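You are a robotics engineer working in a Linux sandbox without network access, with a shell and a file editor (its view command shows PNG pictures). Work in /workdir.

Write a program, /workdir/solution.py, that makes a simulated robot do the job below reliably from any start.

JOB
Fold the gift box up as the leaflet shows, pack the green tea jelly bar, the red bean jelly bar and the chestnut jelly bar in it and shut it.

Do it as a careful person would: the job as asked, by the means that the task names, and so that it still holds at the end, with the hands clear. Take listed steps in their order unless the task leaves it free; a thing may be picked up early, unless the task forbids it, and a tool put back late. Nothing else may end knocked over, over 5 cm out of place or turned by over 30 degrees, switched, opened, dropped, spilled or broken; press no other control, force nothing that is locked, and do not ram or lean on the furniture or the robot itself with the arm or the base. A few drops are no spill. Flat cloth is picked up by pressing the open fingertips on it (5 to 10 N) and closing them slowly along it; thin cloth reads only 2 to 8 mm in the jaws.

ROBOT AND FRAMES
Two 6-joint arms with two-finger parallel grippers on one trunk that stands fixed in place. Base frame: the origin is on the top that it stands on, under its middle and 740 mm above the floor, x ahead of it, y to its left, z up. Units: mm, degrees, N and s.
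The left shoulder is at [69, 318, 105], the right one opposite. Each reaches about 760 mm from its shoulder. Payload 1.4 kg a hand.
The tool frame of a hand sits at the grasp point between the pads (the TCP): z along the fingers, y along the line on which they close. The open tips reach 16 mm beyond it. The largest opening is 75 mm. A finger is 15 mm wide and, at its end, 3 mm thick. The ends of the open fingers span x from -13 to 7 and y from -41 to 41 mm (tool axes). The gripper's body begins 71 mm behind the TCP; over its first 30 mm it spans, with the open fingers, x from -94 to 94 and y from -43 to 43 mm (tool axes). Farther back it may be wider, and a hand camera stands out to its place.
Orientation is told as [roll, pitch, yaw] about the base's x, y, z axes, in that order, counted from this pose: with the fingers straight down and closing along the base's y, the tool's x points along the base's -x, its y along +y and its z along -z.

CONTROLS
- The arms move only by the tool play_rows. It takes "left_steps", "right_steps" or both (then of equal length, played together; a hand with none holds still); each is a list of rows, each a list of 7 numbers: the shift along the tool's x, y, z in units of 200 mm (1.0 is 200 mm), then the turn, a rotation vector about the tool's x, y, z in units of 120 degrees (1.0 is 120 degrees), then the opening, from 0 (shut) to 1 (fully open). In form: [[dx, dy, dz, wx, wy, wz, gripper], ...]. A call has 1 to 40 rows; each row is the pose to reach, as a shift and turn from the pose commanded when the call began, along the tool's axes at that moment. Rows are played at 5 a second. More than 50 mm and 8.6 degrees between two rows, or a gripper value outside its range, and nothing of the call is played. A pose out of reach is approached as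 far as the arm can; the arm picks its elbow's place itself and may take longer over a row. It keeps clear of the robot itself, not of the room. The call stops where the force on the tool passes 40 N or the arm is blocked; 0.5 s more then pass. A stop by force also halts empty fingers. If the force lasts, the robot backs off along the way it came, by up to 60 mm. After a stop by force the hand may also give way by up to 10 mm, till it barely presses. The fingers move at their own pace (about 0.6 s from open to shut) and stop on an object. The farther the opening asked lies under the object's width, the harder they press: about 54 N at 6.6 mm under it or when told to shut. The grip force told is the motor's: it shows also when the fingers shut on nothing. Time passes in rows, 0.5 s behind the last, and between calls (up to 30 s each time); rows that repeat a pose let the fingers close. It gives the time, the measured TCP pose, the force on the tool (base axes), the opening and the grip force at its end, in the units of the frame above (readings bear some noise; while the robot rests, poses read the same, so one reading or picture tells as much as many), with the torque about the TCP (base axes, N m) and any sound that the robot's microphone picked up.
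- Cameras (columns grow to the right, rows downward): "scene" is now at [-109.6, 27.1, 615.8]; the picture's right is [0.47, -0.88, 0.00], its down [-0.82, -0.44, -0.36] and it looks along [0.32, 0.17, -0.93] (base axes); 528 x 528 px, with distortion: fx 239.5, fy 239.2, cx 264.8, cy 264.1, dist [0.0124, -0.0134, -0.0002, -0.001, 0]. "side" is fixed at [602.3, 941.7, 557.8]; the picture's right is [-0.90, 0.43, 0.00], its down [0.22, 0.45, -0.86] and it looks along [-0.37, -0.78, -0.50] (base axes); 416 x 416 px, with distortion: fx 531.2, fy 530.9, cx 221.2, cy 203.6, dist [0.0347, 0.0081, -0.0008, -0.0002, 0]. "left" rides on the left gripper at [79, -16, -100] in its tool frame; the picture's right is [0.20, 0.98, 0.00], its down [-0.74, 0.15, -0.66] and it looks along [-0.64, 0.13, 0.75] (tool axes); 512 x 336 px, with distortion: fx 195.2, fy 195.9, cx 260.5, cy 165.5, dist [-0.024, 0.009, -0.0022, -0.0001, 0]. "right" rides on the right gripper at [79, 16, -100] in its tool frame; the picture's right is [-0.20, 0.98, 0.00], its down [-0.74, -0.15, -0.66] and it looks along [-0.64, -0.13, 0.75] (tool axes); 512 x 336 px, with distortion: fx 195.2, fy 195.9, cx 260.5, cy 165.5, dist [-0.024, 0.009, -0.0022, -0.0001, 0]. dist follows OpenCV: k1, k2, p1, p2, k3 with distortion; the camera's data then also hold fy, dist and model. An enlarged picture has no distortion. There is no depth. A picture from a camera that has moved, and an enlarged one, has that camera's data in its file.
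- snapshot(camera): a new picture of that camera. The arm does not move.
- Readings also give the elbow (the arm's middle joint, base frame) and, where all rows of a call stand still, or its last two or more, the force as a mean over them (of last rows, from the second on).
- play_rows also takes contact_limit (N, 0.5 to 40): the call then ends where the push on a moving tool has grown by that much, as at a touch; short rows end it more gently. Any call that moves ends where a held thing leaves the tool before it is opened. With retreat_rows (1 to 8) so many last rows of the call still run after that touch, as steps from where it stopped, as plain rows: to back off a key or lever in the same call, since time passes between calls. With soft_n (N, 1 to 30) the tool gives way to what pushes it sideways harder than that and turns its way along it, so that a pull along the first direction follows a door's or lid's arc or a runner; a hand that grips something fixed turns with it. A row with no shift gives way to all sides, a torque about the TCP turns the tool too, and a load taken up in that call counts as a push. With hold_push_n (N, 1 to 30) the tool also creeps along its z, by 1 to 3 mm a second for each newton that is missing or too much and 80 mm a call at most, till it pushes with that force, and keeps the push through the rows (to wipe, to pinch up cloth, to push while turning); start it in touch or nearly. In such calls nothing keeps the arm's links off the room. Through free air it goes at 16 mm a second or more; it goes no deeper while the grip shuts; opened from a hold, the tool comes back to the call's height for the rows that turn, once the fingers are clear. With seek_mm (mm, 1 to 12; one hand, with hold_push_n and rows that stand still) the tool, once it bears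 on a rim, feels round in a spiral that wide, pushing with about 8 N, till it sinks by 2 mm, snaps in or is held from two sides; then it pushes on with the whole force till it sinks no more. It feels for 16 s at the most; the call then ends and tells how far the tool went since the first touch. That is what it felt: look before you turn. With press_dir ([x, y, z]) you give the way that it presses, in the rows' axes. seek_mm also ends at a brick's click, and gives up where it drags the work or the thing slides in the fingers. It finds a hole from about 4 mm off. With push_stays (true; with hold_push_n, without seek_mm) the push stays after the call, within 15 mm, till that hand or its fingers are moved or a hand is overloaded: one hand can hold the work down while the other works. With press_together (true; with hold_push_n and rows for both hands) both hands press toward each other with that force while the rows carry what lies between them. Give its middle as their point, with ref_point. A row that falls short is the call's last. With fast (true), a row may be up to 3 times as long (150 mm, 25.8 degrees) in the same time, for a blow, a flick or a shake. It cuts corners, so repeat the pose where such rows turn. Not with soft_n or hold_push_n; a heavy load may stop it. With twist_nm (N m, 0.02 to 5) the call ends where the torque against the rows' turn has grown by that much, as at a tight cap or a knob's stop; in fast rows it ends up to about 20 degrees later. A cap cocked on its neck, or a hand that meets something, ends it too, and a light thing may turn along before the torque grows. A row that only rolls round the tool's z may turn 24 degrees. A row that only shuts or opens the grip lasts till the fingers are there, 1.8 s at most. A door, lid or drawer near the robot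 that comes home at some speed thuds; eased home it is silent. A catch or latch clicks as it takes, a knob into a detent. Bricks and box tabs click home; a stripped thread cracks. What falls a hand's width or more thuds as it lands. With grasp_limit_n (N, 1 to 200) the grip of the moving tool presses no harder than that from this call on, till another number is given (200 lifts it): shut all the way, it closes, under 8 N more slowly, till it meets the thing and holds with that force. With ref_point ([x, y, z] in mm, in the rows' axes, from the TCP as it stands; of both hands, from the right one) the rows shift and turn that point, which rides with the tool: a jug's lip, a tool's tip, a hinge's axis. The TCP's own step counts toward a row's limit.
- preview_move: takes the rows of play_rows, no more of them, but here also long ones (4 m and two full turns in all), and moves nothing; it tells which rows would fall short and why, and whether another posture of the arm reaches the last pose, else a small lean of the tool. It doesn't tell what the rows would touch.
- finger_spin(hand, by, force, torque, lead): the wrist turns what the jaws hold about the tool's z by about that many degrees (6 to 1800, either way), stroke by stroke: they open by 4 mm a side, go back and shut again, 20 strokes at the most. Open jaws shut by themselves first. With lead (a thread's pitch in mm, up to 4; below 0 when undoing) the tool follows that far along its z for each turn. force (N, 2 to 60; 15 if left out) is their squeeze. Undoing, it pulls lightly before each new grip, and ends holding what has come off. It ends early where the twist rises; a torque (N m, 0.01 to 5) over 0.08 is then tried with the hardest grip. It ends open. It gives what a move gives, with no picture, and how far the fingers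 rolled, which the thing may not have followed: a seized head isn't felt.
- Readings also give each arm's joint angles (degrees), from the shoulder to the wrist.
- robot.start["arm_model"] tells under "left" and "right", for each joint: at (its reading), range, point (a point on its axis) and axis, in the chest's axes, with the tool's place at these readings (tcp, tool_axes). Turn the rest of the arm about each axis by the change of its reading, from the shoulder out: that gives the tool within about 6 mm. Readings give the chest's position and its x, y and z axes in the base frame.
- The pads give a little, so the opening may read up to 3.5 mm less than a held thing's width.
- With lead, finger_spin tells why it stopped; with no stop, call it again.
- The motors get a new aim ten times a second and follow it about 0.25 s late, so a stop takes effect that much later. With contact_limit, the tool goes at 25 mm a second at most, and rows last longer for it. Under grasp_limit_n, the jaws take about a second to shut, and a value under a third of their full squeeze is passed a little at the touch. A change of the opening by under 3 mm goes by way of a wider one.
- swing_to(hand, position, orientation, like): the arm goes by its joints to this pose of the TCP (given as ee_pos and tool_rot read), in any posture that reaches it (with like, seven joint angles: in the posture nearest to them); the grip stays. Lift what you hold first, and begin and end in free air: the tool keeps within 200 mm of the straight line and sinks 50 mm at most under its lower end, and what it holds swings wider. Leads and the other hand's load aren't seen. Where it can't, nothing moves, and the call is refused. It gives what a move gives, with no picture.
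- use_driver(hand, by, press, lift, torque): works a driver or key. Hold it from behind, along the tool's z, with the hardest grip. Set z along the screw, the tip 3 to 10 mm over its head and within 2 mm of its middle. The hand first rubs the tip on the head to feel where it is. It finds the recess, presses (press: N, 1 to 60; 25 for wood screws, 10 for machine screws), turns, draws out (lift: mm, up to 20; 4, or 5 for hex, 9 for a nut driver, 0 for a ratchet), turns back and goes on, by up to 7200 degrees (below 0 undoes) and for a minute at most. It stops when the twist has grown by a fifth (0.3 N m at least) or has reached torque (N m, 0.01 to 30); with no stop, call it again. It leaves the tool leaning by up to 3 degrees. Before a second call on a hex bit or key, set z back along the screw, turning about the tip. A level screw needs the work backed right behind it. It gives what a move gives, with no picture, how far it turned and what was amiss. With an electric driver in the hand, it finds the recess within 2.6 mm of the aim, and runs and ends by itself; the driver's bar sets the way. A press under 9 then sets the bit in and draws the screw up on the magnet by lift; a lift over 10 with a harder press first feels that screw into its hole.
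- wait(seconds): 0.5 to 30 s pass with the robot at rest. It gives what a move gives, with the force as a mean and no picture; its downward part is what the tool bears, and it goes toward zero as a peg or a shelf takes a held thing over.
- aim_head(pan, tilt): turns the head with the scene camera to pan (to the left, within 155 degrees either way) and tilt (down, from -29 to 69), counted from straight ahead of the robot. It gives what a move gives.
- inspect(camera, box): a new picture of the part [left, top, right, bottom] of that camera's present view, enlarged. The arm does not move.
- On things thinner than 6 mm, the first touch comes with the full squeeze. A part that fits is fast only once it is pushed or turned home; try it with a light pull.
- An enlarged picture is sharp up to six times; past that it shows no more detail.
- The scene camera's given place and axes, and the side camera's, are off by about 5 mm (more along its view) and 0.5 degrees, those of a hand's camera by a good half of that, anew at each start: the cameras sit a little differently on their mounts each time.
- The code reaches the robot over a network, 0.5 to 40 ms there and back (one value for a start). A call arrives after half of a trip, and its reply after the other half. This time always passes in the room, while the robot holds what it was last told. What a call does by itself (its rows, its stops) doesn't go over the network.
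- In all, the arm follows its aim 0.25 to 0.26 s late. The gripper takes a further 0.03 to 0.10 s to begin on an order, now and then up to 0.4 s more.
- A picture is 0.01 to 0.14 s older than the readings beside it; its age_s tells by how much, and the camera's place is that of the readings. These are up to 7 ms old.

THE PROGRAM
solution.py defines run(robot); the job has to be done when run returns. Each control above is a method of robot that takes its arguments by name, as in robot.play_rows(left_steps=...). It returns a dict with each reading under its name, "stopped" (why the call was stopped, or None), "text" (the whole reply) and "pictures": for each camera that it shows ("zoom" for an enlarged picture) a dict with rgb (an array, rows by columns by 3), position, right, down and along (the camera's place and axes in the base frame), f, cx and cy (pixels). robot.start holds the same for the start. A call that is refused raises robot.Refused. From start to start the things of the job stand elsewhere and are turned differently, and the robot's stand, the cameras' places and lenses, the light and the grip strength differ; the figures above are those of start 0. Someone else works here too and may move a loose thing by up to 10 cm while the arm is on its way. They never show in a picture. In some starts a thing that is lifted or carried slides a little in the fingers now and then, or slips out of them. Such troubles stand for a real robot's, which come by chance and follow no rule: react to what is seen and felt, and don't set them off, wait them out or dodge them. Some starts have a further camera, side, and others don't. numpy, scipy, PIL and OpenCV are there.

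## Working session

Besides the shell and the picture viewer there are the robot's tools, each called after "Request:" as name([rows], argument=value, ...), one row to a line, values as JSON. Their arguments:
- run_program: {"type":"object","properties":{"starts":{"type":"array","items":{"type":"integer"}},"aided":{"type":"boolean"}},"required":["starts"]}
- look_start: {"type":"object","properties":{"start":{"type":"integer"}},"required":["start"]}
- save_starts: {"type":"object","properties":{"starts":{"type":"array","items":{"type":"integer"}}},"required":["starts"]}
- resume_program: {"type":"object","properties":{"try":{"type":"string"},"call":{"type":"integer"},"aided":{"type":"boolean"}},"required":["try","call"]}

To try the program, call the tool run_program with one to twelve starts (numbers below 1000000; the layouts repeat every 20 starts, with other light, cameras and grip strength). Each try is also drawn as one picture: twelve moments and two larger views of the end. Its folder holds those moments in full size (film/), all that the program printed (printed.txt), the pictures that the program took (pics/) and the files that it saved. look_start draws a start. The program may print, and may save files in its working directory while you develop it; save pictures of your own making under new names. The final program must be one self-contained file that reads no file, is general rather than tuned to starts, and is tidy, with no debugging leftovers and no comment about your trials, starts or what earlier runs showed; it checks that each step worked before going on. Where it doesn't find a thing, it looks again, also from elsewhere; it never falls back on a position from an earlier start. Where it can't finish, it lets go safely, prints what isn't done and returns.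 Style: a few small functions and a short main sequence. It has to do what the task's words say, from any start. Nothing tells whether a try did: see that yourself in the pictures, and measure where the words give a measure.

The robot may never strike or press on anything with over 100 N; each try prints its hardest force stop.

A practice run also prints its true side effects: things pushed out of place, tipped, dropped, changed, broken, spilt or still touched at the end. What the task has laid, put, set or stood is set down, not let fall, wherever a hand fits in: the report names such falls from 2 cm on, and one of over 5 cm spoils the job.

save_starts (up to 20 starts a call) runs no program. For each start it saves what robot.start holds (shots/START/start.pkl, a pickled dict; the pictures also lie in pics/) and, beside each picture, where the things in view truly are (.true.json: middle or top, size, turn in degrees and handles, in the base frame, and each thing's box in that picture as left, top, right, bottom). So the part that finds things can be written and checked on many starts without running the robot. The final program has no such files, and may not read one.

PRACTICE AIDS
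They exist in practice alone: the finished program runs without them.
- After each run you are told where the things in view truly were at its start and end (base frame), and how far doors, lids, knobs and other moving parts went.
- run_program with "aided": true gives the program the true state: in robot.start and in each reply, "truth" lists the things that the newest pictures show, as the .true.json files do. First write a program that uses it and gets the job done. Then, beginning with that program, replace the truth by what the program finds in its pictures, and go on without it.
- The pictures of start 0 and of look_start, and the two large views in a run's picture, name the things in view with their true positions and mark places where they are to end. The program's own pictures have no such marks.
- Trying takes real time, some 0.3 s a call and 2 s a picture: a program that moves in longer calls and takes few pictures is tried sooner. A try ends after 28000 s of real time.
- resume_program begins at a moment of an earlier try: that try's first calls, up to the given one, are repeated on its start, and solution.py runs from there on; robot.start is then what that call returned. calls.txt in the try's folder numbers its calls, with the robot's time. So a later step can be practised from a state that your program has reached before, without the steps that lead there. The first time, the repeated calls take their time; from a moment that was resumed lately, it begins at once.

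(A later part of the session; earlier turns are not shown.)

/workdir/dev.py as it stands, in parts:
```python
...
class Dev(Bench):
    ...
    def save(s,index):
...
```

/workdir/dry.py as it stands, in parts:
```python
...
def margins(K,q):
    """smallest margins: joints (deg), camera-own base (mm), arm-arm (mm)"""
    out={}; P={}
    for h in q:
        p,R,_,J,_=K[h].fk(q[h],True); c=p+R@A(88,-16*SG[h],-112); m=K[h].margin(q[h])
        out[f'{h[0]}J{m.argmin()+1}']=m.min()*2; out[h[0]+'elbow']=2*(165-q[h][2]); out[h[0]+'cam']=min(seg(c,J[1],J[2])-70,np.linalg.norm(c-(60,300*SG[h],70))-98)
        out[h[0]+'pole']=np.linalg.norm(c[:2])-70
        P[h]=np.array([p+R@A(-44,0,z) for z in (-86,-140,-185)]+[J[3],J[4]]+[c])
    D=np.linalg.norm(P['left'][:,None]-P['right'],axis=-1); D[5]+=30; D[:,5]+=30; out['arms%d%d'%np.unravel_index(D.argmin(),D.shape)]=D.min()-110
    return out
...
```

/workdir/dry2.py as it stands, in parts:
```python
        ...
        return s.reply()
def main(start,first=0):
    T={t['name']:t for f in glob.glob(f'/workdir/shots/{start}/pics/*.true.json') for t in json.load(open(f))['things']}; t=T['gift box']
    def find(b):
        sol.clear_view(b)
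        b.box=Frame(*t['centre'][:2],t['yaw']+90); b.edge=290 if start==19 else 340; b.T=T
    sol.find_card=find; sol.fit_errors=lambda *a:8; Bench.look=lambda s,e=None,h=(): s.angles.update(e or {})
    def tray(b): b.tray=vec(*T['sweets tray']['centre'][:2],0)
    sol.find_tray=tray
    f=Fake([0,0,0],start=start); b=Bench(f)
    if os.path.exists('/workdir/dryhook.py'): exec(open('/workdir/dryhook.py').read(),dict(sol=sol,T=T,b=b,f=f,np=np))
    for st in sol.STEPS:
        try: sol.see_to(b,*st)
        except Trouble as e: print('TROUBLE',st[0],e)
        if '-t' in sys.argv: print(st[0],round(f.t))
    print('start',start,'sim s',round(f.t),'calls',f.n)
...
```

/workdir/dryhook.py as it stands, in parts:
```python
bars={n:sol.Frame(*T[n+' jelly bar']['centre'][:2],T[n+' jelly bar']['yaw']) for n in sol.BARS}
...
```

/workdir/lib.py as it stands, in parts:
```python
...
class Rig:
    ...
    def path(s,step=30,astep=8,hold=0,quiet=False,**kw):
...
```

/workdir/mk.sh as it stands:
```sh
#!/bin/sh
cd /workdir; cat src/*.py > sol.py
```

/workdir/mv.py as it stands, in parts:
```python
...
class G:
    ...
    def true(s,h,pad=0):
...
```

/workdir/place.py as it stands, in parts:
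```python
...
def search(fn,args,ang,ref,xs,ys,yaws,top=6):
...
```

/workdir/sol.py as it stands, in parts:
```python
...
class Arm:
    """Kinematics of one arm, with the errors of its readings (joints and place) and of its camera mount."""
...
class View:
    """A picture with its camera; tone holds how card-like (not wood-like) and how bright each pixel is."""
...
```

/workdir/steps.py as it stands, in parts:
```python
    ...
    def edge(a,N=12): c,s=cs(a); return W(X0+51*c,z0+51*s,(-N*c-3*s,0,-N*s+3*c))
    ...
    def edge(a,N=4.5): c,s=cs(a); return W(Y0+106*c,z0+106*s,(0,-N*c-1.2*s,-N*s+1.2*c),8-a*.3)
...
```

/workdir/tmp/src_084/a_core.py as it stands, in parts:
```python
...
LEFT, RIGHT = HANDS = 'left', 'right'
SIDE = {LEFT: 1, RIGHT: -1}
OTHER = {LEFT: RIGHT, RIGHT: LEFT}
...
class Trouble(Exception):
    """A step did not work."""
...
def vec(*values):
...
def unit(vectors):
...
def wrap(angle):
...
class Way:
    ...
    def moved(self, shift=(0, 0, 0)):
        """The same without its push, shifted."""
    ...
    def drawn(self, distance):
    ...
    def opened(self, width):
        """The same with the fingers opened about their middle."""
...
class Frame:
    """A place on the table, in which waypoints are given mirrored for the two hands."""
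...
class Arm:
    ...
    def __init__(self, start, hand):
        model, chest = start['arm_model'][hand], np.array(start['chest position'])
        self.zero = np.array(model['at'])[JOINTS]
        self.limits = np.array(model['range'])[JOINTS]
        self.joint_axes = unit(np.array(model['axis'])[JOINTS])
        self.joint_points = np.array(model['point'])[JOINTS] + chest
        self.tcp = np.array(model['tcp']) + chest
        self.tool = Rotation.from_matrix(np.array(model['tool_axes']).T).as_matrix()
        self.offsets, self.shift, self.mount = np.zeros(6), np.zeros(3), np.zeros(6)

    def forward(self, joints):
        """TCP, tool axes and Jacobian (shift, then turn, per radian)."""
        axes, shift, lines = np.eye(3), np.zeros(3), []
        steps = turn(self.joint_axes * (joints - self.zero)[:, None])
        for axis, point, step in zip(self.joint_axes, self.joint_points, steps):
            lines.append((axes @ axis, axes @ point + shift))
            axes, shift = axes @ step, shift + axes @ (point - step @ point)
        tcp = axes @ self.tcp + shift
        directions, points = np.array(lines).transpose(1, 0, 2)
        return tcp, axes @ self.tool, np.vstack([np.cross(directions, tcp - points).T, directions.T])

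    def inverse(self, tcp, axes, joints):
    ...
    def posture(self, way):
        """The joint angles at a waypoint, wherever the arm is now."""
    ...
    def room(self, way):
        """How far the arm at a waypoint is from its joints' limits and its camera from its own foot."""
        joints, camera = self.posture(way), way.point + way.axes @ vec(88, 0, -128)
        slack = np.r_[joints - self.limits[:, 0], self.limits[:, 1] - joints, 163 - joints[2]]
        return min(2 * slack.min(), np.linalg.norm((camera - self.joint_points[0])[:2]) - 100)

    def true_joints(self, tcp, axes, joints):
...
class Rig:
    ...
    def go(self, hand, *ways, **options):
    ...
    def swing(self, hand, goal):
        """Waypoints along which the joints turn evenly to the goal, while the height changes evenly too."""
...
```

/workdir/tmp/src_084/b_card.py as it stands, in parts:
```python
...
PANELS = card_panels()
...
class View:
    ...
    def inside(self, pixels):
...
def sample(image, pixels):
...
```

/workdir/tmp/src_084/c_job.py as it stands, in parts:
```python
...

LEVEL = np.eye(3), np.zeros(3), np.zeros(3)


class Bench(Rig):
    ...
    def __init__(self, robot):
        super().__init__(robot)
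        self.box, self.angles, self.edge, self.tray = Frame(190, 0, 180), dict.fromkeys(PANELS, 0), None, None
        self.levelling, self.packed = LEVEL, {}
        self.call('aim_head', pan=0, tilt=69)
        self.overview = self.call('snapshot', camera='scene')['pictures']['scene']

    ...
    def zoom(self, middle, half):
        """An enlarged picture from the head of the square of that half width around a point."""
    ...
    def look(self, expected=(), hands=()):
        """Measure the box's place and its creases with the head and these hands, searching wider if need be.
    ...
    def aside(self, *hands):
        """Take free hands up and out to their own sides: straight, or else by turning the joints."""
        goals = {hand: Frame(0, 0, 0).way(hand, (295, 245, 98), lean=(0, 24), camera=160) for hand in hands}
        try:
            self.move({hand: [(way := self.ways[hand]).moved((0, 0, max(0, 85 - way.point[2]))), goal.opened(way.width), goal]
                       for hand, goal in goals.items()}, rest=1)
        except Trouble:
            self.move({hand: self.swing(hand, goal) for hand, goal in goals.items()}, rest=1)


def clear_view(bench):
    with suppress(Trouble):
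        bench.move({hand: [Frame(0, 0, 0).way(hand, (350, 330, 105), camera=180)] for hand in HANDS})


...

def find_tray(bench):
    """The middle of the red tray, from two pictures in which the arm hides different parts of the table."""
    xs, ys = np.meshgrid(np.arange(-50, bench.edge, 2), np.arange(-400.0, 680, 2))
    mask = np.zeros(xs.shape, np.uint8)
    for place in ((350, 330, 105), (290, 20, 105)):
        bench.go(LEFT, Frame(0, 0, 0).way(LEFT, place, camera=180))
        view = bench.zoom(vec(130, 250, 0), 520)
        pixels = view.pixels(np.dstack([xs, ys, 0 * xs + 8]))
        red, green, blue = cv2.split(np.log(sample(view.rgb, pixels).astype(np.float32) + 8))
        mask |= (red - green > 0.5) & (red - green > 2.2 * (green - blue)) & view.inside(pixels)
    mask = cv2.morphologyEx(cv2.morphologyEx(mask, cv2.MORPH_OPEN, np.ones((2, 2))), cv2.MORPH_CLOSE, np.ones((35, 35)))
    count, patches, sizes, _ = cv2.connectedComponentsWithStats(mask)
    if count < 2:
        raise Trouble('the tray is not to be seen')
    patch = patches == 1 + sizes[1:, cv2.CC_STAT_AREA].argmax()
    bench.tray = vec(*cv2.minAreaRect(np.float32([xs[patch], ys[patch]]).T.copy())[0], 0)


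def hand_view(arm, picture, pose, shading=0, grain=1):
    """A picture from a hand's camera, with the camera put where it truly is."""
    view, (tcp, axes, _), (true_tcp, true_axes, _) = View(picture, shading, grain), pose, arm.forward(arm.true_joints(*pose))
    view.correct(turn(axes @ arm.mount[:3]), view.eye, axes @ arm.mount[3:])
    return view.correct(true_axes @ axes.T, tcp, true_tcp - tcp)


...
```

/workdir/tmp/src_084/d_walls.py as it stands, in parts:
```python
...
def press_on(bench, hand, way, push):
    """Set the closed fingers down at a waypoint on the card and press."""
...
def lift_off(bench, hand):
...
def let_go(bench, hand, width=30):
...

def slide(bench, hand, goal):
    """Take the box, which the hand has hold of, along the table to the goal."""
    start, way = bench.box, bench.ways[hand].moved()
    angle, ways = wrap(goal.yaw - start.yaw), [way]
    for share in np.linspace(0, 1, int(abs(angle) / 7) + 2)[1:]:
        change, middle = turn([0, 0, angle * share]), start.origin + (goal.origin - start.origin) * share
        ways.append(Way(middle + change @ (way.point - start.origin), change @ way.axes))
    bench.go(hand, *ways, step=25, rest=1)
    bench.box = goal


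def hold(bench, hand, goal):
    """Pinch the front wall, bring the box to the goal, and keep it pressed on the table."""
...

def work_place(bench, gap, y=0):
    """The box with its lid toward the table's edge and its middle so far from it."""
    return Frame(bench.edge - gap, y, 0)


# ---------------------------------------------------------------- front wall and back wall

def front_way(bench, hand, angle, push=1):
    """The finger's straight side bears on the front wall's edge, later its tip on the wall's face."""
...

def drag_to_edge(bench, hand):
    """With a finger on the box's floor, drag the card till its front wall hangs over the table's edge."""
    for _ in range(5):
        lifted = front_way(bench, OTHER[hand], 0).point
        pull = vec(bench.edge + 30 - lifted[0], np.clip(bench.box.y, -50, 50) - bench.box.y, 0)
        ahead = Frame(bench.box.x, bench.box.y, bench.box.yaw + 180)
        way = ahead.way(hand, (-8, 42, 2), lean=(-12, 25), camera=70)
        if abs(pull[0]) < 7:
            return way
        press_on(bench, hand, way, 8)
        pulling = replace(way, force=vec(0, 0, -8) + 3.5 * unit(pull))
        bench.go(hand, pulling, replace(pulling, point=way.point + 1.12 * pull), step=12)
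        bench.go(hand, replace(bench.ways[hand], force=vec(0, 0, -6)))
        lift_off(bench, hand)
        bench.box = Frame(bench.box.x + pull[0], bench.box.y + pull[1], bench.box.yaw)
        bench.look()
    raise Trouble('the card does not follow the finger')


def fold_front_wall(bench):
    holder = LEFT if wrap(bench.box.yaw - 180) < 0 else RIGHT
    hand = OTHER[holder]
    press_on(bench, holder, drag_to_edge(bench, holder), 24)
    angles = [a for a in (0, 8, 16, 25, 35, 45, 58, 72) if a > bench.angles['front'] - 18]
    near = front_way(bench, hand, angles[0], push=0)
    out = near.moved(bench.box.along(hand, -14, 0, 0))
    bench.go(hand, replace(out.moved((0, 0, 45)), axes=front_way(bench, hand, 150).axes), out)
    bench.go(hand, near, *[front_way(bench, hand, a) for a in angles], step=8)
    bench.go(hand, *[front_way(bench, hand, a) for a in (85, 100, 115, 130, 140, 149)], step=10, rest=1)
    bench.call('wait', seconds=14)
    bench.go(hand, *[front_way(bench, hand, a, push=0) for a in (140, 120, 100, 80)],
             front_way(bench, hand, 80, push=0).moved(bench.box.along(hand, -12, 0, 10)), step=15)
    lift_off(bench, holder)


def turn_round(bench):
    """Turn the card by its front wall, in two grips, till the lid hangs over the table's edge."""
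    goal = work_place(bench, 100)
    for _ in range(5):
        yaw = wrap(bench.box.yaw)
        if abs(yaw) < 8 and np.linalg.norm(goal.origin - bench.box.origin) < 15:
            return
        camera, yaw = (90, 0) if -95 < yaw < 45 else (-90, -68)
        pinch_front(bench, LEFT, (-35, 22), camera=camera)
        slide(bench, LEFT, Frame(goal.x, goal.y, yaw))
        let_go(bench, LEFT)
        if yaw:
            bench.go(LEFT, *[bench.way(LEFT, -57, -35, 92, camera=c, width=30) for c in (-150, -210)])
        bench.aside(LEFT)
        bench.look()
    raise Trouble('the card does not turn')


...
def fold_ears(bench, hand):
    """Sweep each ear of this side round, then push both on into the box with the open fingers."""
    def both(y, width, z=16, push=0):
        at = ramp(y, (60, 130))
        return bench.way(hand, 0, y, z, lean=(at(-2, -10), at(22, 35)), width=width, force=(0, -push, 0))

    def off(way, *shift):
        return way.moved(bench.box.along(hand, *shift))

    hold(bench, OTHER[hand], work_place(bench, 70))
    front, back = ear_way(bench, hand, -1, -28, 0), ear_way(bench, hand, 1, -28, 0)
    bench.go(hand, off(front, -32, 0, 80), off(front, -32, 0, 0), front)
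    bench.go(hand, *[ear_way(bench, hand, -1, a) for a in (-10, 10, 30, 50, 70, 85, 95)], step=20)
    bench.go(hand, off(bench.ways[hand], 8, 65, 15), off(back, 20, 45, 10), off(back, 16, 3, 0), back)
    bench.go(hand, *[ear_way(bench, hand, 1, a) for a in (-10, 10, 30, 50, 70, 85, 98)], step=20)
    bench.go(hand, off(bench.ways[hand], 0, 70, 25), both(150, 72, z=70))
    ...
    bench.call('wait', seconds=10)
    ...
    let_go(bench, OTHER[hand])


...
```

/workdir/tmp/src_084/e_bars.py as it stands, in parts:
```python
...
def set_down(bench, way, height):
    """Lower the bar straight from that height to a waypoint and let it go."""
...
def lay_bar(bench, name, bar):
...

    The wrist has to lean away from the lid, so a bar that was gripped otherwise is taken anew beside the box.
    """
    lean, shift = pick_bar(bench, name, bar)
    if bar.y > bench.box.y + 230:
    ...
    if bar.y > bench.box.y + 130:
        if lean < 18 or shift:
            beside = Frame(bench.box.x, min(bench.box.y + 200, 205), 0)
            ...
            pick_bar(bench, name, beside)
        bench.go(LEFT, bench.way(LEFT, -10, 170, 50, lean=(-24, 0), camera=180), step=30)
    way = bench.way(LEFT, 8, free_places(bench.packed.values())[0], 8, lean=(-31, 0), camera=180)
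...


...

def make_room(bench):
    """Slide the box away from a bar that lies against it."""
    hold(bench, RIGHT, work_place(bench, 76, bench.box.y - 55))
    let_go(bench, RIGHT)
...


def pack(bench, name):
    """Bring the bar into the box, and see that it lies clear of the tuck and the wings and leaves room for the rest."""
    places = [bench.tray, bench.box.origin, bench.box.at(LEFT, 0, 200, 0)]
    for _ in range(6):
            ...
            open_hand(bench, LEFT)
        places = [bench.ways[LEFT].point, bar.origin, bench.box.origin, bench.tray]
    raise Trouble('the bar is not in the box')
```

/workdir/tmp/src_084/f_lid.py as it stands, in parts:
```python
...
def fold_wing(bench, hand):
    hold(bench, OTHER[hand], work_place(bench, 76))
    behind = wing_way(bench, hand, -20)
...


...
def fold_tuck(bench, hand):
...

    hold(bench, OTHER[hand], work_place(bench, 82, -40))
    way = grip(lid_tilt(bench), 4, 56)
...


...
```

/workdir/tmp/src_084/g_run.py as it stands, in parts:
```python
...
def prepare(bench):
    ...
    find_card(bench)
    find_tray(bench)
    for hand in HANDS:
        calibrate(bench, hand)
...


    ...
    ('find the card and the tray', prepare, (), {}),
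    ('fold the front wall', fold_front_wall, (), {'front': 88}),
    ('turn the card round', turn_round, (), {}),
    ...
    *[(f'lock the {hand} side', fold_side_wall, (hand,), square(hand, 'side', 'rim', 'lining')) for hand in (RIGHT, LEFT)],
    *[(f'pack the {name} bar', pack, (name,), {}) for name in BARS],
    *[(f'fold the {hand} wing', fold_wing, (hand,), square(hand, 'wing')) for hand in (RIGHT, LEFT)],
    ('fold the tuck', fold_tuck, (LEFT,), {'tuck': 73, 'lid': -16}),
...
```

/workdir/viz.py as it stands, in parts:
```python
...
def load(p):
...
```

View /workdir/tmp/a.png

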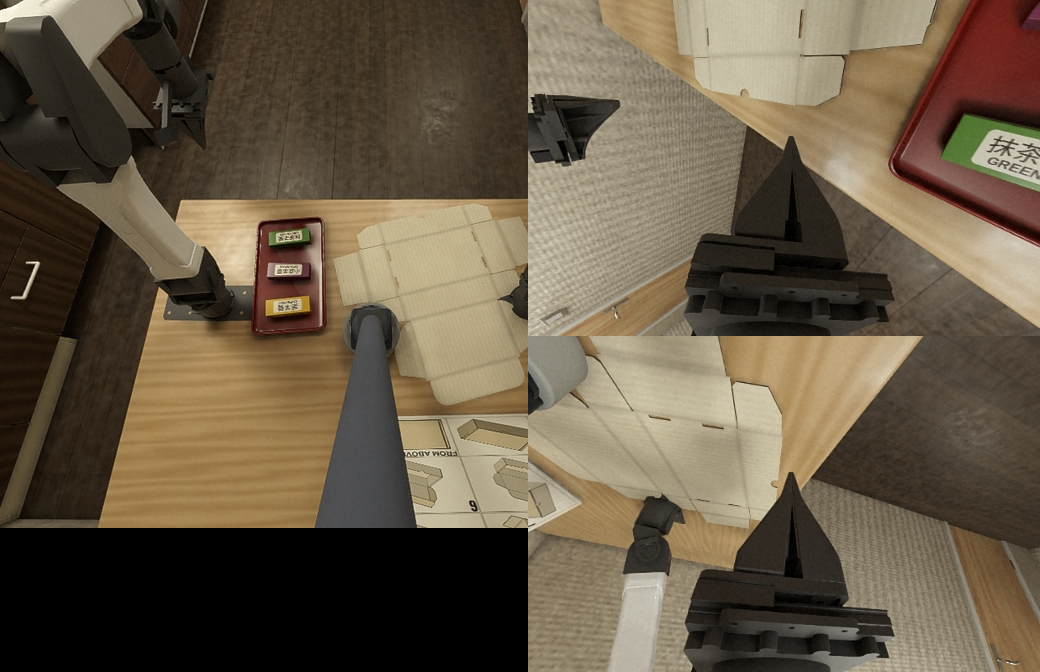

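```bash
cd /workdir && python3 - <<'E'
import re
def sub(f,a,b,n=1):
    s=open('src/'+f).read(); assert s.count(a)>=1,(f,a); assert n==0 or s.count(a)==n,(f,a,s.count(a)); open('src/'+f,'w').write(s.replace(a,b))
# ---- arm
sub('a_core.py','''        self.offsets, self.shift, self.mount = np.zeros(6), np.zeros(3), np.zeros(6)

    def forward(self, joints):
        """TCP, tool axes and Jacobian (shift, then turn, per radian)."""
        axes, shift, lines = np.eye(3), np.zeros(3), []
''','''        self.camera = vec(91, -16 * SIDE[hand], -128)
        self.offsets, self.shift, self.mount = np.zeros(6), np.zeros(3), np.zeros(6)

    def chain(self, joints):
        """TCP, tool axes, and the direction of and a point on each joint's axis."""
        axes, shift, lines = np.eye(3), np.zeros(3), []
''')
sub('a_core.py','''        tcp = axes @ self.tcp + shift
        directions, points = np.array(lines).transpose(1, 0, 2)
        return tcp, axes @ self.tool, np.vstack([np.cross(directions, tcp - points).T, directions.T])
''','''        return axes @ self.tcp + shift, axes @ self.tool, *np.array(lines).transpose(1, 0, 2)

    def forward(self, joints):
        """TCP, tool axes and Jacobian (shift, then turn, per radian)."""
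        tcp, axes, directions, points = self.chain(joints)
        return tcp, axes, np.vstack([np.cross(directions, tcp - points).T, directions.T])
''')
sub('a_core.py','''        """How far the arm at a waypoint is from its joints' limits and its camera from its own foot."""
        joints, camera = self.posture(way), way.point + way.axes @ vec(88, 0, -128)
        slack = np.r_[joints - self.limits[:, 0], self.limits[:, 1] - joints, 163 - joints[2]]
        return min(2 * slack.min(), np.linalg.norm((camera - self.joint_points[0])[:2]) - 100)
''','''        """How far the arm at a waypoint is from its joints' limits, and its camera from its foot, upper arm and the pole."""
        joints, camera = self.posture(way), way.point + way.axes @ self.camera
        foot, shoulder, elbow, *_ = self.chain(joints)[3]
        slack = np.r_[joints - self.limits[:, 0], self.limits[:, 1] - joints, 163 - joints[2]]
        return min(2 * slack.min(), np.linalg.norm((camera - foot)[:2]) - 100, np.hypot(camera[0] + 0.2 * camera[2], camera[1]) - 80,
                   np.linalg.norm(camera - np.linspace(shoulder, elbow, 12), axis=1).min() - 73)
''')
# ---- tray
sub('c_job.py','''        self.box, self.angles, self.edge, self.tray = Frame(190, 0, 180), dict.fromkeys(PANELS, 0), None, None
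        self.levelling, self.packed = LEVEL, {}
''','''        self.box, self.angles, self.levelling, self.packed = Frame(190, 0, 180), dict.fromkeys(PANELS, 0), LEVEL, {}
        self.edge = self.tray = None
''')
s=open('src/c_job.py').read()
a=s.index('def find_tray'); b=s.index('def hand_view')
s=s[:a]+'''def find_tray(bench, *places):
    """The red tray, X along it, from a picture for each of the places of the left hand, whose arm may hide a part of it."""
    xs, ys = np.meshgrid(np.arange(-260, bench.edge, 2), np.arange(-400.0, 680, 2))
    mask = np.zeros(xs.shape, np.uint8)
    for place in places:
        bench.go(LEFT, *bench.swing(LEFT, TABLE.way(LEFT, place, camera=180)))
        view = bench.zoom(vec(130, 250, 0), 520)
        pixels = view.pixels(np.dstack([xs, ys, 0 * xs + 8]))
        red, green, blue = cv2.split(np.log(sample(view.rgb, pixels).astype(np.float32) + 8))
        mask |= (red - green > 0.5) & (red - green > 2.2 * (green - blue)) & view.inside(pixels)
    mask = cv2.morphologyEx(cv2.morphologyEx(mask, cv2.MORPH_OPEN, np.ones((3, 3))), cv2.MORPH_CLOSE, np.ones((35, 35)))
    _, patches, sizes, _ = cv2.connectedComponentsWithStats(mask)
    misfit = np.abs(4 * sizes[:, cv2.CC_STAT_AREA] / (240 * 140) - 1)
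    if misfit.min() > 0.8:
        raise Trouble('the tray is not to be seen')
    patch = patches == misfit.argmin()
    middle, (length, width), yaw = cv2.minAreaRect(np.float32([xs[patch], ys[patch]]).T.copy())
    return Frame(*middle, (yaw + 90 * (length < width) + 90) % 180 - 90)


'''+s[b:]
s=s.replace('''LEVEL = np.eye(3), np.zeros(3), np.zeros(3)
''','''TABLE = Frame(0, 0, 0)
LEVEL = np.eye(3), np.zeros(3), np.zeros(3)
FAR_OUT = 350, 330, 105
''').replace('Frame(0, 0, 0).way','TABLE.way').replace('(350, 330, 105), camera','FAR_OUT, camera')
open('src/c_job.py','w').write(s)
# ---- walls
sub('d_walls.py','''def slide(bench, hand, goal):
    """Take the box, which the hand has hold of, along the table to the goal."""
    start, way = bench.box, bench.ways[hand].moved()
''','''def slide(bench, hand, start, goal):
    """Take what the hand has hold of along the table, from one place to the other."""
    way = bench.ways[hand].moved()
''')
sub('d_walls.py','''    bench.go(hand, *ways, step=25, rest=1)
    bench.box = goal
''','''    bench.go(hand, *ways, step=25, rest=1)
    return goal
''')
sub('d_walls.py','        slide(bench, hand, goal)\n','        bench.box = slide(bench, hand, bench.box, goal)\n')
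sub('d_walls.py','''def work_place(bench, gap, y=0):
    """The box with its lid toward the table's edge and its middle so far from it."""
    return Frame(bench.edge - gap, y, 0)
''','''def work_place(bench, work, hand=LEFT):
    """Where the box stands for a kind of work by that hand: its lid toward the table's edge, its middle a gap from it.

    On a narrow table it stands farther out, or turned, to keep the hands off the arms' feet.
    """
    wide, narrow = {'back': ((100, 0, 0), (100, 0, 0)), 'sides': ((70, 0, 0), (48, 0, -9)), 'bars': ((70, 0, 0), (48, -45, 0)),
                    'wings': ((76, 0, 0), (48, -25, 0)), 'lid': ((82, -40, 0), (83, -22, 13))}[work]
    gap, y, yaw = wide if bench.edge > 315 else narrow
    return Frame(bench.edge - gap, y, SIDE[hand] * yaw)


def move_tray(bench, goal):
    """Pinch the tray's rim near a corner and slide the tray to the goal."""
    for _ in range(4):
        tray = find_tray(bench, FAR_OUT)
        if np.linalg.norm(goal.origin - tray.origin) < 15:
            return
        way = tray.way(LEFT, (98, -68, 6), lean=(-15, 0), camera=180, width=28)
        bench.go(LEFT, *bench.swing(LEFT, way.drawn(75)))
        bench.go(LEFT, way, step=15, rest=1)
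        bench.go(LEFT, way.opened(0), rest=2)
        slide(bench, LEFT, tray, goal)
        let_go(bench, LEFT, 24)
    raise Trouble('the tray does not follow the hand')


def tray_in_the_way(bench):
    return abs(bench.tray.y) < 300


def park_tray(bench):
    if tray_in_the_way(bench):
        move_tray(bench, Frame(-100, bench.tray.y, bench.tray.yaw))


def put_tray_back(bench):
    if tray_in_the_way(bench):
        hold(bench, LEFT, work_place(bench, 'bars'))
        let_go(bench, LEFT)
        bench.aside(LEFT)
        move_tray(bench, bench.tray)
''')
s=open('src/d_walls.py').read()
a=s.index('def drag_to_edge'); b=s.index('    angles = [a for a in (0, 8')
s=s[:a]+'''def floor_way(bench, hand):
    return Frame(bench.box.x, bench.box.y, bench.box.yaw + 180).way(hand, (-8, 42, 2), lean=(-12, 25), camera=70)


def drag_to_edge(bench, lifter):
    """With a finger on the box's floor, drag the card till its front wall hangs over the table's edge."""
    for _ in range(5):
        pull = vec(bench.edge + 30 - front_way(bench, lifter, 0).point[0], np.clip(bench.box.y, -50, 50) - bench.box.y, 0)
        if abs(pull[0]) < 7 and abs(pull[1]) < 30:
            return
        hand = max(OTHER[lifter], lifter, key=lambda hand: min(bench.arms[hand].room(floor_way(bench, hand)), 8))
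        way = floor_way(bench, hand)
        press_on(bench, hand, way, 8)
        pulling = replace(way, force=vec(0, 0, -8) + 3.5 * unit(pull))
        bench.go(hand, pulling, replace(pulling, point=way.point + 1.12 * pull), step=12)
        bench.go(hand, replace(bench.ways[hand], force=vec(0, 0, -6)))
        lift_off(bench, hand)
        bench.aside(hand)
        bench.box = Frame(bench.box.x + pull[0], bench.box.y + pull[1], bench.box.yaw)
        bench.look()
    raise Trouble('the card does not follow the finger')


def fold_front_wall(bench):
    holder = LEFT if wrap(bench.box.yaw - 180) < 0 else RIGHT
    hand = OTHER[holder]
    drag_to_edge(bench, hand)
    press_on(bench, holder, floor_way(bench, holder), 24)
'''+s[b:]
s=s.replace("goal = work_place(bench, 100)","goal = work_place(bench, 'back')").replace("work_place(bench, 70))","work_place(bench, 'sides', hand))")
s=s.replace("        slide(bench, LEFT, Frame(goal.x, goal.y, yaw))\n","        bench.box = slide(bench, LEFT, bench.box, Frame(max(goal.x, 230), 0, yaw) if yaw else goal)\n")
open('src/d_walls.py','w').write(s)
sub('f_lid.py',"work_place(bench, 76)","work_place(bench, 'wings')")
sub('f_lid.py',"work_place(bench, 82, -40)","work_place(bench, 'lid')",2)
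sub('e_bars.py',"work_place(bench, 76, bench.box.y - 55)","Frame(work_place(bench, 'wings').x, bench.box.y - 55, 0)")
sub('e_bars.py',"places = [bench.tray, ","places = [bench.tray.origin, ")
sub('e_bars.py',"bench.box.origin, bench.tray]","bench.box.origin, bench.tray.origin]")
sub('e_bars.py','''    The wrist has to lean away from the lid, so a bar that was gripped otherwise is taken anew beside the box.
''','''    The wrist has to lean away from the lid, so a bar that was gripped otherwise is taken anew beside the box.
    Where the tray leaves no room for that, the bar swivels in the fingers as it is laid down.
''')
sub('e_bars.py',"        if lean < 18 or shift:","        if (lean < 18 or shift) and not tray_in_the_way(bench):")
sub('e_bars.py',"        bench.go(LEFT, bench.way(LEFT, -10, 170, 50, lean=(-24, 0), camera=180), step=30)","        bench.go(LEFT, *bench.swing(LEFT, bench.way(LEFT, -10, 170, 50, lean=(-24, 0), camera=180)), step=30)")
sub('g_run.py',"    find_tray(bench)\n","    bench.tray = find_tray(bench, FAR_OUT, (290, 20, 105))\n")
sub('g_run.py',"    ('fold the front wall'","    ('move the tray out of the way', park_tray, (), {}),\n    ('fold the front wall'")
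sub('g_run.py',"    *[(f'pack the","    ('put the tray back', put_tray_back, (), {}),\n    *[(f'pack the")
# ---- dry2
s=open('dry2.py').read()
s=s.replace("""    def tray(b): b.tray=vec(*T['sweets tray']['centre'][:2],0)
    sol.find_tray=tray
""","""    cur=[Frame(*T['sweets tray']['centre'][:2],T['sweets tray']['yaw']%180-90)]
    def tray(b,*places):
        for p in places: b.go(LEFT,*b.swing(LEFT,TABLE.way(LEFT,p,camera=180)))
        return cur[0]
    def slide(b,h,a,g):
        if a is cur[0]: cur[0]=g
        return SLIDE(b,h,a,g)
    sol.find_tray=tray; sol.slide=slide
""").replace("def main(","SLIDE=sol.slide\ndef main(").replace("290 if start==19","294 if start==19")
open('dry2.py','w').write(s)
s=open('dry.py').read().replace("np.linalg.norm(c[:2])-70","np.hypot(c[0]+.2*c[2],c[1])-75"); open('dry.py','w').write(s)
s=open('dryhook.py').read()+'''
if not hasattr(sol,'_pick'): sol._pick=sol.pick_bar
def pick(b,n,bar,sol=sol):
    r=sol._pick(b,n,bar); print('   pick',n,r,round(b.arms['left'].room(b.ways['left'].moved((0,0,-42)))),(b.ways['left'].axes[:2,0]).round(1)); return r
sol.pick_bar=pick
'''
open('dryhook.py','w').write(s)
E
./mk.sh; python3 dry2.py 19 3 | cut -c1-200
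```

```text
 WARN ['slide:789'] 11 rows {'lJ6': (10, 10)}
 WARN ['let_go:761'] 4 rows {'lJ6': (10, 1)}
 WARN ['let_go:762'] 2 rows {'lJ6': (1, 2)}
 WARN ['tray:29'] 16 rows {'lpole': (-32, 3)}
 WARN ['move_tray:819'] 16 rows {'lpole': (-32, 13), 'lJ6': (1, 16)}
 WARN ['move_tray:820'] 6 rows {'lJ6': (3, 1)}
 WARN ['move_tray:821'] 3 rows {'lJ6': (10, 1)}
 WARN ['slide:789'] 11 rows {'lJ6': (10, 1)}
   pick green tea (0, 0) 14 [-0.1  1. ]
   pick red bean (-9, 12) -9 [-0.  1.]
   pick chestnut (-9, 12) -7 [-0.1  1. ]
 WARN ['fold_wing:1263'] 8 rows {'rJ6': (9, 8)}
 WARN ['let_go:761'] 5 rows {'rJ6': (9, 1)}
 WARN ['let_go:762'] 2 rows {'rJ6': (9, 1)}
 WARN ['aside:638', 'survey:1385', 'see_to:1402'] 16 rows {'rJ6': (9, 1)}
start 19 sim s 579 calls 252
   pick green tea (-9, 12) 17 [1.  0.3]
   pick green tea (27, 0) 34 [-0.9  0. ]
   pick red bean (27, 0) 44 [-0.9 -0.1]
   pick chestnut (27, 0) 69 [-0.9 -0.2]
start 3 sim s 552 calls 240
```

```bash
cd /workdir && cat > ed.py <<'E'
def sub(f,a,b,n=1):
    s=open('/workdir/src/'+f).read(); assert s.count(a)>=1,(f,a); assert n==0 or s.count(a)==n,(f,a,s.count(a)); open('/workdir/src/'+f,'w').write(s.replace(a,b))
def cut(f,a,b,new):
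    s=open('/workdir/src/'+f).read(); i=s.index(a); j=s.index(b,i) if b else len(s); open('/workdir/src/'+f,'w').write(s[:i]+new+s[j:])
E
python3 - <<'E'
from ed import *
cut('d_walls.py','def move_tray','# ---------------------------------------------------------------- front wall','''def tray_in_the_way(bench):
    return abs(bench.tray.y) < 300


def move_tray(bench, x=None):
    """If the tray stands between the arms, pinch its rim and slide it to that x, or else back to its own place."""
    goal = Frame(x or bench.tray.x, bench.tray.y, bench.tray.yaw)
    while tray_in_the_way(bench) and np.linalg.norm(goal.origin - (tray := find_tray(bench, FAR_OUT)).origin) > 15:
        way = tray.way(LEFT, (98, -68, 6), camera=180, width=28)
        ahead = way.moved((230 - way.point[0], 0, 75))
        bench.go(LEFT, *bench.swing(LEFT, ahead), way.drawn(75))
        bench.go(LEFT, way, step=15, rest=1)
        bench.go(LEFT, way.opened(0), rest=2)
        slide(bench, LEFT, tray, goal)
        let_go(bench, LEFT, 24)
        bench.go(LEFT, ahead.opened(24))
        if np.linalg.norm(goal.origin - find_tray(bench, FAR_OUT).origin) > 15:
            raise Trouble('the tray does not follow the hand')
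        return


def fetch_tray(bench):
    """Set the box to one side, and bring a tray that was pushed back within the hand's reach."""
    if tray_in_the_way(bench):
        hold(bench, LEFT, work_place(bench, 'bars'))
        let_go(bench, LEFT)
        bench.aside(LEFT)
        move_tray(bench, bench.edge - 90)


''')
cut('d_walls.py','def move_tray','def fetch_tray','''def move_tray(bench, x=None):
    """If the tray stands between the arms, pinch its rim and slide it to that x, or else back to its own place."""
    goal = Frame(x or bench.tray.x, bench.tray.y, bench.tray.yaw)
    if not tray_in_the_way(bench):
        return
    tray = find_tray(bench, FAR_OUT)
    way = tray.way(LEFT, (98, -68, 6), camera=180, width=28)
    ahead = way.moved((230 - way.point[0], 0, 75))
    bench.go(LEFT, *bench.swing(LEFT, ahead), way.drawn(75))
    bench.go(LEFT, way, step=15, rest=1)
    bench.go(LEFT, way.opened(0), rest=2)
    slide(bench, LEFT, tray, goal)
    let_go(bench, LEFT, 28)
    bench.go(LEFT, ahead)
    if np.linalg.norm(goal.origin - find_tray(bench, FAR_OUT).origin) > 18:
        raise Trouble('the tray does not follow the hand')


''')
sub('d_walls.py',"(48, -45, 0)","(48, -140, 0)")
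sub('g_run.py',"('move the tray out of the way', park_tray, (), {})","('push the tray out of the way', move_tray, (-100,), {})")
sub('g_run.py',"('put the tray back', put_tray_back, (), {})","('fetch the tray', fetch_tray, (), {})")
sub('g_run.py',"    *[(f'fold the {hand} wing'","    ('put the tray back', move_tray, (), {}),\n    *[(f'fold the {hand} wing'")
sub('e_bars.py',"    Where the tray leaves no room for that, the bar swivels in the fingers as it is laid down.\n","")
sub('e_bars.py',"        if (lean < 18 or shift) and not tray_in_the_way(bench):","        if lean < 18 or shift:")
sub('c_job.py',"        goals = {hand: TABLE.way(hand, (295, 245, 98), lean=(0, 24), camera=160) for hand in hands}",
"        goals = {hand: TABLE.way(hand, (295, max(245, 200 + SIDE[hand] * self.box.y), 98), (0, 24), 160) for hand in hands}")
s=open('dry2.py').read()
s=s.replace("        if a is cur[0]: cur[0]=g\n","""        if a is cur[0]:
            cur[0]=g
            for n,v in list(b.bars.items()):
                if v.y>b.box.y+120: b.bars[n]=Frame(v.x+g.x-a.x,v.y,v.yaw)
""")
open('dry2.py','w').write(s)
open('dryhook.py','a').write('b.bars=bars\n')
E
./mk.sh; python3 dry2.py 19 | cut -c1-200
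```

```text
   pick green tea (27, 0) 52 [-0.1  0.9]
 WARN ['lay_bar:1186'] 40 rows {'JUMP': (0, 40)}
 WARN ['lay_bar:1186'] 12 rows {'JUMP': (0, 6)}
 WARN ['set_down:1168'] 40 rows {'JUMP': (0, 27)}
 WARN ['set_down:1168'] 30 rows {'JUMP': (0, 30)}
 WARN ['pick_bar:1146'] 20 rows {'lcam': (-3, 11)}
   pick red bean (27, 0) 28 [-0.   0.9]
   pick chestnut (-9, 12) 1 [-0.1  1. ]
   pick chestnut (27, 0) 51 [-0.9  0. ]
 WARN ['fold_wing:1261'] 8 rows {'rJ6': (9, 8)}
 WARN ['let_go:761'] 5 rows {'rJ6': (9, 1)}
 WARN ['let_go:762'] 2 rows {'rJ6': (9, 1)}
 WARN ['aside:638', 'survey:1383', 'see_to:1400'] 16 rows {'rJ6': (9, 1)}
start 19 sim s 854 calls 303
```

```bash
cd /workdir && sed -n '1146p;1168p;1176,1188p' sol.py && python3 - <<'E'
import sol,pickle,numpy as np
from sol import *
np.set_printoptions(precision=0,suppress=True)
st=pickle.load(open('shots/19/start.pkl','rb')); a=Arm(st,LEFT); print(a.limits.T)
box=Frame(246,-140,0)
for w in (box.way(LEFT,(-10,170,50),(-24,0),180),box.way(LEFT,(-10,170,80),(-24,0),180),box.way(LEFT,(-6,-45,80),(-31,0),180),box.way(LEFT,(8,-45,8),(-31,0),180),box.way(LEFT,(8,45,8),(-31,0),180),Frame(246,0,0).way(LEFT,(5,270,50),(-5,0),180)):
    print(w.point,a.posture(w),round(a.room(w)))
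E
```

```text
        bench.go(LEFT, *bench.swing(LEFT, bar_grip(bench, bar)[0].moved((0, 0, 70))), rest=2)
    bench.go(LEFT, way.opened(38).moved((0, 0, 25)), way.opened(38).drawn(85))
    lean, shift = pick_bar(bench, name, bar)
    if bar.y > bench.box.y + 230:
        bench.go(LEFT, *bench.swing(LEFT, Frame(bench.box.x, 0, 0).way(LEFT, (5, 270, 50), (-5, 0), 180)), step=30)
    if bar.y > bench.box.y + 130:
        if lean < 18 or shift:
            beside = Frame(bench.box.x, min(bench.box.y + 200, 205), 0)
            set_down(bench, beside.way(LEFT, (shift, 0, 6), (-lean, 0), 180), 44)
            pick_bar(bench, name, beside)
        bench.go(LEFT, *bench.swing(LEFT, bench.way(LEFT, -10, 170, 50, lean=(-24, 0), camera=180)), step=30)
    way = bench.way(LEFT, 8, free_places(bench.packed.values())[0], 8, lean=(-31, 0), camera=180)
    bench.go(LEFT, bench.ways[LEFT].moved((0, 0, 30)), way.moved(bench.box.along(LEFT, -14, 0, 72)), step=30)
    set_down(bench, way, 62)

[[-148.  -88.    2.  -88.    2. -118.]
 [ 173.  118.  175.   88.  178.  118.]]
[236.  30.  50.] [ 63.   5. 113.  50. 111.  61.] 48
[236.  30.  80.] [ 63.   4. 107.  57. 111.  61.] 54
[ 240. -185.   80.] [ 76.  66.  10.  95. 120.  74.] -15
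[ 254. -185.    8.] [ 74.  56.  46.  69. 120.  72.] 39
[254. -95.   8.] [ 71.  32.  88.  49. 119.  68.] 78
[251. 270.  50.] [  8. -12. 128.  59.  91.   8.] 0
```

```bash
cd /workdir && python3 - <<'E'
from ed import *
sub('d_walls.py',"(48, -140, 0)","(48, -86, 0)")
sub('d_walls.py',"(98, -68, 6), camera=180","(98, -68, 6), lean=(0, 5), camera=180")
sub('e_bars.py',"    if bar.y > bench.box.y + 230:","    if bar.y > 270:")
sub('e_bars.py',"            beside = Frame(bench.box.x, min(bench.box.y + 200, 205), 0)\n",
"            x, y = (-60, 138) if tray_in_the_way(bench) else (0, 200)\n            beside = Frame(bench.box.x + x, bench.box.y + y, 0)\n")
sub('e_bars.py','''    hold(bench, RIGHT, Frame(work_place(bench, 'wings').x, bench.box.y - 55, 0))
    let_go(bench, RIGHT)
    bench.aside(RIGHT)
    bench.look()
''','''    set_box(bench, Frame(work_place(bench, 'wings').x, bench.box.y - 55, 0))
    bench.look()
''')
sub('e_bars.py','''                bench.aside(LEFT)
                make_room(bench)
''','''                make_room(bench)
''')
sub('d_walls.py','''        hold(bench, LEFT, work_place(bench, 'bars'))
        let_go(bench, LEFT)
        bench.aside(LEFT)
''','''        set_box(bench, work_place(bench, 'bars'))
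''')
sub('d_walls.py','''def work_place(''','''def set_box(bench, goal):
    bench.aside(LEFT)
    hold(bench, LEFT, goal)
    let_go(bench, LEFT)
    bench.aside(*HANDS)


def work_place(''')
E
./mk.sh; python3 dry2.py 19 | cut -c1-200
```

```text
   pick green tea (27, 0) 52 [-0.1  0.9]
 WARN ['pick_bar:1151'] 20 rows {'lcam': (-3, 11)}
   pick red bean (27, 0) 28 [-0.   0.9]
   pick chestnut (-9, 12) 1 [-0.1  1. ]
   pick chestnut (9, 0) 27 [-1.  0.]
 WARN ['fold_wing:1264'] 8 rows {'rJ6': (9, 8)}
 WARN ['let_go:761'] 5 rows {'rJ6': (9, 1)}
 WARN ['let_go:762'] 2 rows {'rJ6': (9, 1)}
 WARN ['aside:638', 'survey:1386', 'see_to:1403'] 16 rows {'rJ6': (9, 1)}
start 19 sim s 615 calls 274
```

```bash
cd /workdir && cat > tmp/s1.py <<'E'
import sys; sys.path.insert(0,'/workdir')
from place import *
search('fold_wing',(LEFT,),{},(267,0,0),(246,),(-25,25),(-8,0,8,14),8)
search('fold_tuck',(LEFT,),{},(261,-40,0),(205,215),(-22,),(13,),4)
search('shut_lid',(LEFT,),{'lid':-16},(261,-40,0),(205,215),(-22,),(13,),9)
search('fold_ears',(LEFT,),{},(273,0,0),(240,250),(0,),(-9,),9)
E
time OMP_NUM_THREADS=1 python3 tmp/s1.py
```

```text
fold_wing ('left',)
   (267, 0, 0) lJ4=14
   (246, -25, 8) 
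   (246, -25, 14) lelbow=20
   (246, 25, 8) lJ4=16
   (246, -25, 0) rcam=13
   (246, 25, 0) lJ6=9 lJ4=13
   (246, 25, 14) lcam=8
   (246, -25, -8) rcam=-4 lJ4=14
   (246, 25, -8) lJ6=-11 lJ4=14
fold_tuck ('left',)
   (261, -40, 0) lJ4=20 rcam=20
   (205, -22, 13) lelbow=16 rcam=18
   (215, -22, 13) lelbow=17
shut_lid ('left',)
   (261, -40, 0) rcam=20
   (205, -22, 13) rcam=18
   (215, -22, 13) 
fold_ears ('left',)
   (273, 0, 0) lelbow=3 lcam=12
   (240, 0, -9) lelbow=7 rcam=9 lcam=10
   (250, 0, -9) lelbow=10 rcam=15 lcam=19
real	0m4.285s
user	0m6.699s
sys	0m0.228s
```

```bash
cd /workdir && python3 - <<'E'
from ed import *
sub('d_walls.py',"(48, -25, 0)","(48, -25, 8)")
sub('f_lid.py',"work_place(bench, 'wings')","work_place(bench, 'wings', hand)")
sub('e_bars.py',"            x, y = (-60, 138) if tray_in_the_way(bench) else (0, 200)\n            beside = Frame(bench.box.x + x, bench.box.y + y, 0)\n            set_down(bench, beside.way(LEFT, (shift, 0, 6), (-lean, 0), 180), 44)\n",
"            y, z = (bench.tray.y, 10) if tray_in_the_way(bench) else (bench.box.y + 200, 6)\n            beside = Frame(bench.box.x, y, 0)\n            set_down(bench, beside.way(LEFT, (shift, 0, z), (-lean, 0), 180), 44)\n")
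cut('c_job.py','def find_tray','    xs, ys','''def find_tray(bench, *places):
    """Find the red tray, X along it, with a picture for each place of the left hand, whose arm may hide a part of it."""
''')
sub('c_job.py',"    return Frame(*middle, (yaw","    bench.tray = Frame(*middle, (yaw")
sub('c_job.py',"self.edge = self.tray = None","self.edge = self.tray = self.tray_home = None")
sub('g_run.py',"    bench.tray = find_tray(bench, FAR_OUT, (290, 20, 105))\n","    find_tray(bench, FAR_OUT, (290, 20, 105))\n    bench.tray_home = bench.tray\n")
cut('d_walls.py','def move_tray','def fetch_tray','''def move_tray(bench, x=None):
    """If the tray stands between the arms, pinch its rim and slide it to that x, or else back to its own place."""
    if not tray_in_the_way(bench):
        return
    goal = Frame(x or bench.tray_home.x, bench.tray_home.y, bench.tray_home.yaw)
    find_tray(bench, FAR_OUT)
    way = bench.tray.way(LEFT, (98, -68, 6), lean=(0, 5), camera=180, width=28)
    ahead = way.moved((230 - way.point[0], 0, 75))
    bench.go(LEFT, *bench.swing(LEFT, ahead), way.drawn(75))
    bench.go(LEFT, way, step=15, rest=1)
    bench.go(LEFT, way.opened(0), rest=2)
    slide(bench, LEFT, bench.tray, goal)
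    let_go(bench, LEFT, 28)
    bench.go(LEFT, ahead)
    find_tray(bench, FAR_OUT)
    if np.linalg.norm(goal.origin - bench.tray.origin) > 18:
        raise Trouble('the tray does not follow the hand')


''')
s=open('dry2.py').read().replace("        return cur[0]\n","        b.tray=cur[0]\n"); open('dry2.py','w').write(s)
E
./mk.sh; python3 dry2.py 19 | cut -c1-200;  (python3 dry2.py 0 1 2 3 4 5 6 7 8 9 > tmp/d1.txt & python3 dry2.py 10 11 12 13 14 15 16 17 18 > tmp/d2.txt; wait); cat tmp/d1.txt tmp/d2.txt | sed 's/   pick \(.\).*(\(.*\)) \(-*[0-9]*\) .*/\1(\2)\3/' | tr '\n' ' ' | sed 's/calls [0-9]*/\n/g' | cut -c1-300
```

```text
   pick green tea (27, 0) 52 [-0.1  0.9]
   pick red bean (27, 0) 28 [0.  0.9]
   pick chestnut (-9, 12) 1 [-0.1  1. ]
   pick chestnut (27, 0) 37 [-0.9  0. ]
start 19 sim s 617 calls 275
g(0, 0)14 g(27, 0)34 r(27, 0)50 c(27, 0)75 start 0 sim s 543 
 g(27, 0)93 r(27, 0)66 c(27, 0)34 start 1 sim s 530 
 g(9, 0)14 g(27, 0)34 r(-9, 0)30 r(27, 0)34 c(9, 0)19 c(27, 0)34 start 2 sim s 575 
 g(-9, 12)17 g(27, 0)34 r(27, 0)44 c(27, 0)69 start 3 sim s 553 
 g(27, 0)41 r(9, 0)17 r(27, 0)34 c(0, 0)19 c(27, 0)34 start 4 sim s 560 
 g(27, 0)65 r(27, 0)42 c(-9, 0)13 c(27, 0)34 start 5 sim s 540 
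 g(27, 0)21 r(27, 0)28 c(27, 0)40 start 6 sim s 547 
 g(-9, 0)18 g(27, 0)34 r(27, 0)20 c(27, 0)50 start 7 sim s 551 
 g(-9, 12)17 g(27, 0)34 r(27, 0)11 c(27, 0)49 start 8 sim s 540 
 g(-9, 12)7 g(27, 0)34 r(-9, 0)10 r(27, 0)34 c(27, 0)29 start 9 sim s 567 
 g(27, 0)66 r(27, 0)43 c(-9, 0)25 c(27, 0)34 start 10 sim s 548 
 g(-9, 0)27 g(27, 0)34 r(0, 0)15 r(27, 0)34 c(27, 0)34 start 11 sim s 561 
 g(27, 0)9 r(27, 0)48 c(27, 0)75 start 12 sim s 535 
 g(-9, 0)12 g(27, 0)34 r(27, 0)34 c(27, 0)57 start 13 sim s 542 
 g(27, 0)63 r(27, 0)34 c(0, 0)18 c(27, 0)34 start 14 sim s 562 
 g(0, 0)14 g(27, 0)34 r(27, 0)29 c(27, 0)53 start 15 sim s 553 
 g(27, 0)21 r(27, 0)58 c(27, 0)85 start 16 sim s 532 
 g(-9, 0)18 g(27, 0)34 r(27, 0)42 c(27, 0)65 start 17 sim s 542 
 g(27, 0)9 r(27, 0)53 c(27, 0)79 start 18 sim s 537 
 
```

```bash
cd /workdir && cat > tmp/traytest.py <<'E'
import sys,glob,json,os; sys.path.insert(0,'/workdir')
import sol,numpy as np
from sol import *
from PIL import Image
def load(f):
    d=json.load(open(f[:-4]+'.json')); d['rgb']=np.array(Image.open(f).convert('RGB')); return d
class B:
    def go(s,*a): pass
    def swing(s,*a): return []
    def zoom(s,*a): return View(s.p.pop(0))
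for d in sorted(glob.glob('/workdir/runs/08[4]_*')+glob.glob('/workdir/runs/07[234]_*')):
    fs=[f for f in sorted(glob.glob(d+'/pics/0[01]*_zoom.png'))][2:4]
    if len(fs)<2: continue
    s=int(d.split('start')[1])%20
    T={t['name']:t for f in glob.glob(f'/workdir/shots/{s}/pics/*.true.json') for t in json.load(open(f))['things']}['sweets tray']
    out=[]
    for n in (2,1):
        b=B(); b.edge=283 if s==19 else 340; b.p=[load(f) for f in fs]
        try: find_tray(b,*[FAR_OUT]*n); out.append((round(b.tray.x-T['centre'][0]),round(b.tray.y-T['centre'][1]),round((b.tray.yaw-T['yaw']-90+90)%180-90)))
        except Trouble as e: out.append(e)
    print(d[-11:],out)
E
python3 tmp/traytest.py
```

```text
072_start42 [(0, 11, 1), (-28, 23, 0)]
072_start44 [(-4, -6, 0), (-36, 25, 0)]
072_start49 [(8, 9, 0), (-29, 14, 0)]
072_start51 [(-8, 9, 1), (-41, 18, 1)]
072_start53 [Trouble('the tray is not to be seen'), Trouble('the tray is not to be seen')]
072_start56 [(-8, -3, 0), Trouble('the tray is not to be seen')]
073_start41 [(-5, 9, -1), (-34, 60, -42)]
073_start42 [(0, 11, 0), (-29, 24, 0)]
073_start44 [(-4, -6, 0), (-36, 26, -1)]
073_start46 [(-2, -12, 0), (-23, 5, -2)]
073_start48 [Trouble('the tray is not to be seen'), Trouble('the tray is not to be seen')]
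073_start50 [(21, 10, 0), Trouble('the tray is not to be seen')]
073_start54 [(8, 4, -1), (8, 3, -1)]
074_start43 [(-8, 5, 0), (-16, 45, -1)]
074_start45 [(19, 9, 1), (46, -36, -28)]
074_start47 [(22, 13, 2), Trouble('the tray is not to be seen')]
074_start48 [Trouble('the tray is not to be seen'), Trouble('the tray is not to be seen')]
074_start50 [(20, 10, 1), Trouble('the tray is not to be seen')]
074_start59 [(-10, 0, -1), (-10, 1, -1)]
084_start60 [(9, 9, -1), Trouble('the tray is not to be seen')]
084_start61 [(-2, 20, 0), (-10, 46, -4)]
084_start62 [(2, 4, 0), Trouble('the tray is not to be seen')]
084_start63 [(-6, 11, 1), (-15, 51, 1)]
084_start64 [(8, -6, 0), (-25, 25, 0)]
084_start65 [(-9, -1, 0), (1, -37, 0)]
084_start66 [(28, 25, 4), (-7, 45, 3)]
084_start67 [(18, -4, 0), Trouble('the tray is not to be seen')]
084_start68 [(-5, -7, 1), Trouble('the tray is not to be seen')]
084_start69 [(-2, 1, 0), (-41, 6, -1)]
```

```bash
cd /workdir && cat > tmp/traytest2.py <<'E'
import sys,glob,json,os; sys.path.insert(0,'/workdir')
import sol,numpy as np
from sol import *
from PIL import Image
def load(f):
    d=json.load(open(f[:-4]+'.json')); d['rgb']=np.array(Image.open(f).convert('RGB')); return d
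rows=[]
for d in ('072_start53','073_start48','084_start66','074_start59'):
    fs=sorted(glob.glob('/workdir/runs/'+d+'/pics/0[01]*_zoom.png'))[2:4]; row=[]; mask=0
    xs, ys = np.meshgrid(np.arange(-260, 340, 2), np.arange(-400.0, 680, 2))
    for f in fs:
        view=View(load(f)); pixels = view.pixels(np.dstack([xs, ys, 0 * xs + 8])); im=sample(view.rgb, pixels)
        red, green, blue = cv2.split(np.log(im.astype(np.float32) + 8))
        mask = mask|((red - green > 0.5) & (red - green > 2.2 * (green - blue)) & view.inside(pixels)); row.append(im[200:])
    row.append(np.dstack([mask[200:]*255]*3).astype(np.uint8)); rows.append(np.vstack(row))
Image.fromarray(np.hstack(rows)).save('/workdir/tmp/a.png')
E
python3 tmp/traytest2.py
```

```text
(no output)
```

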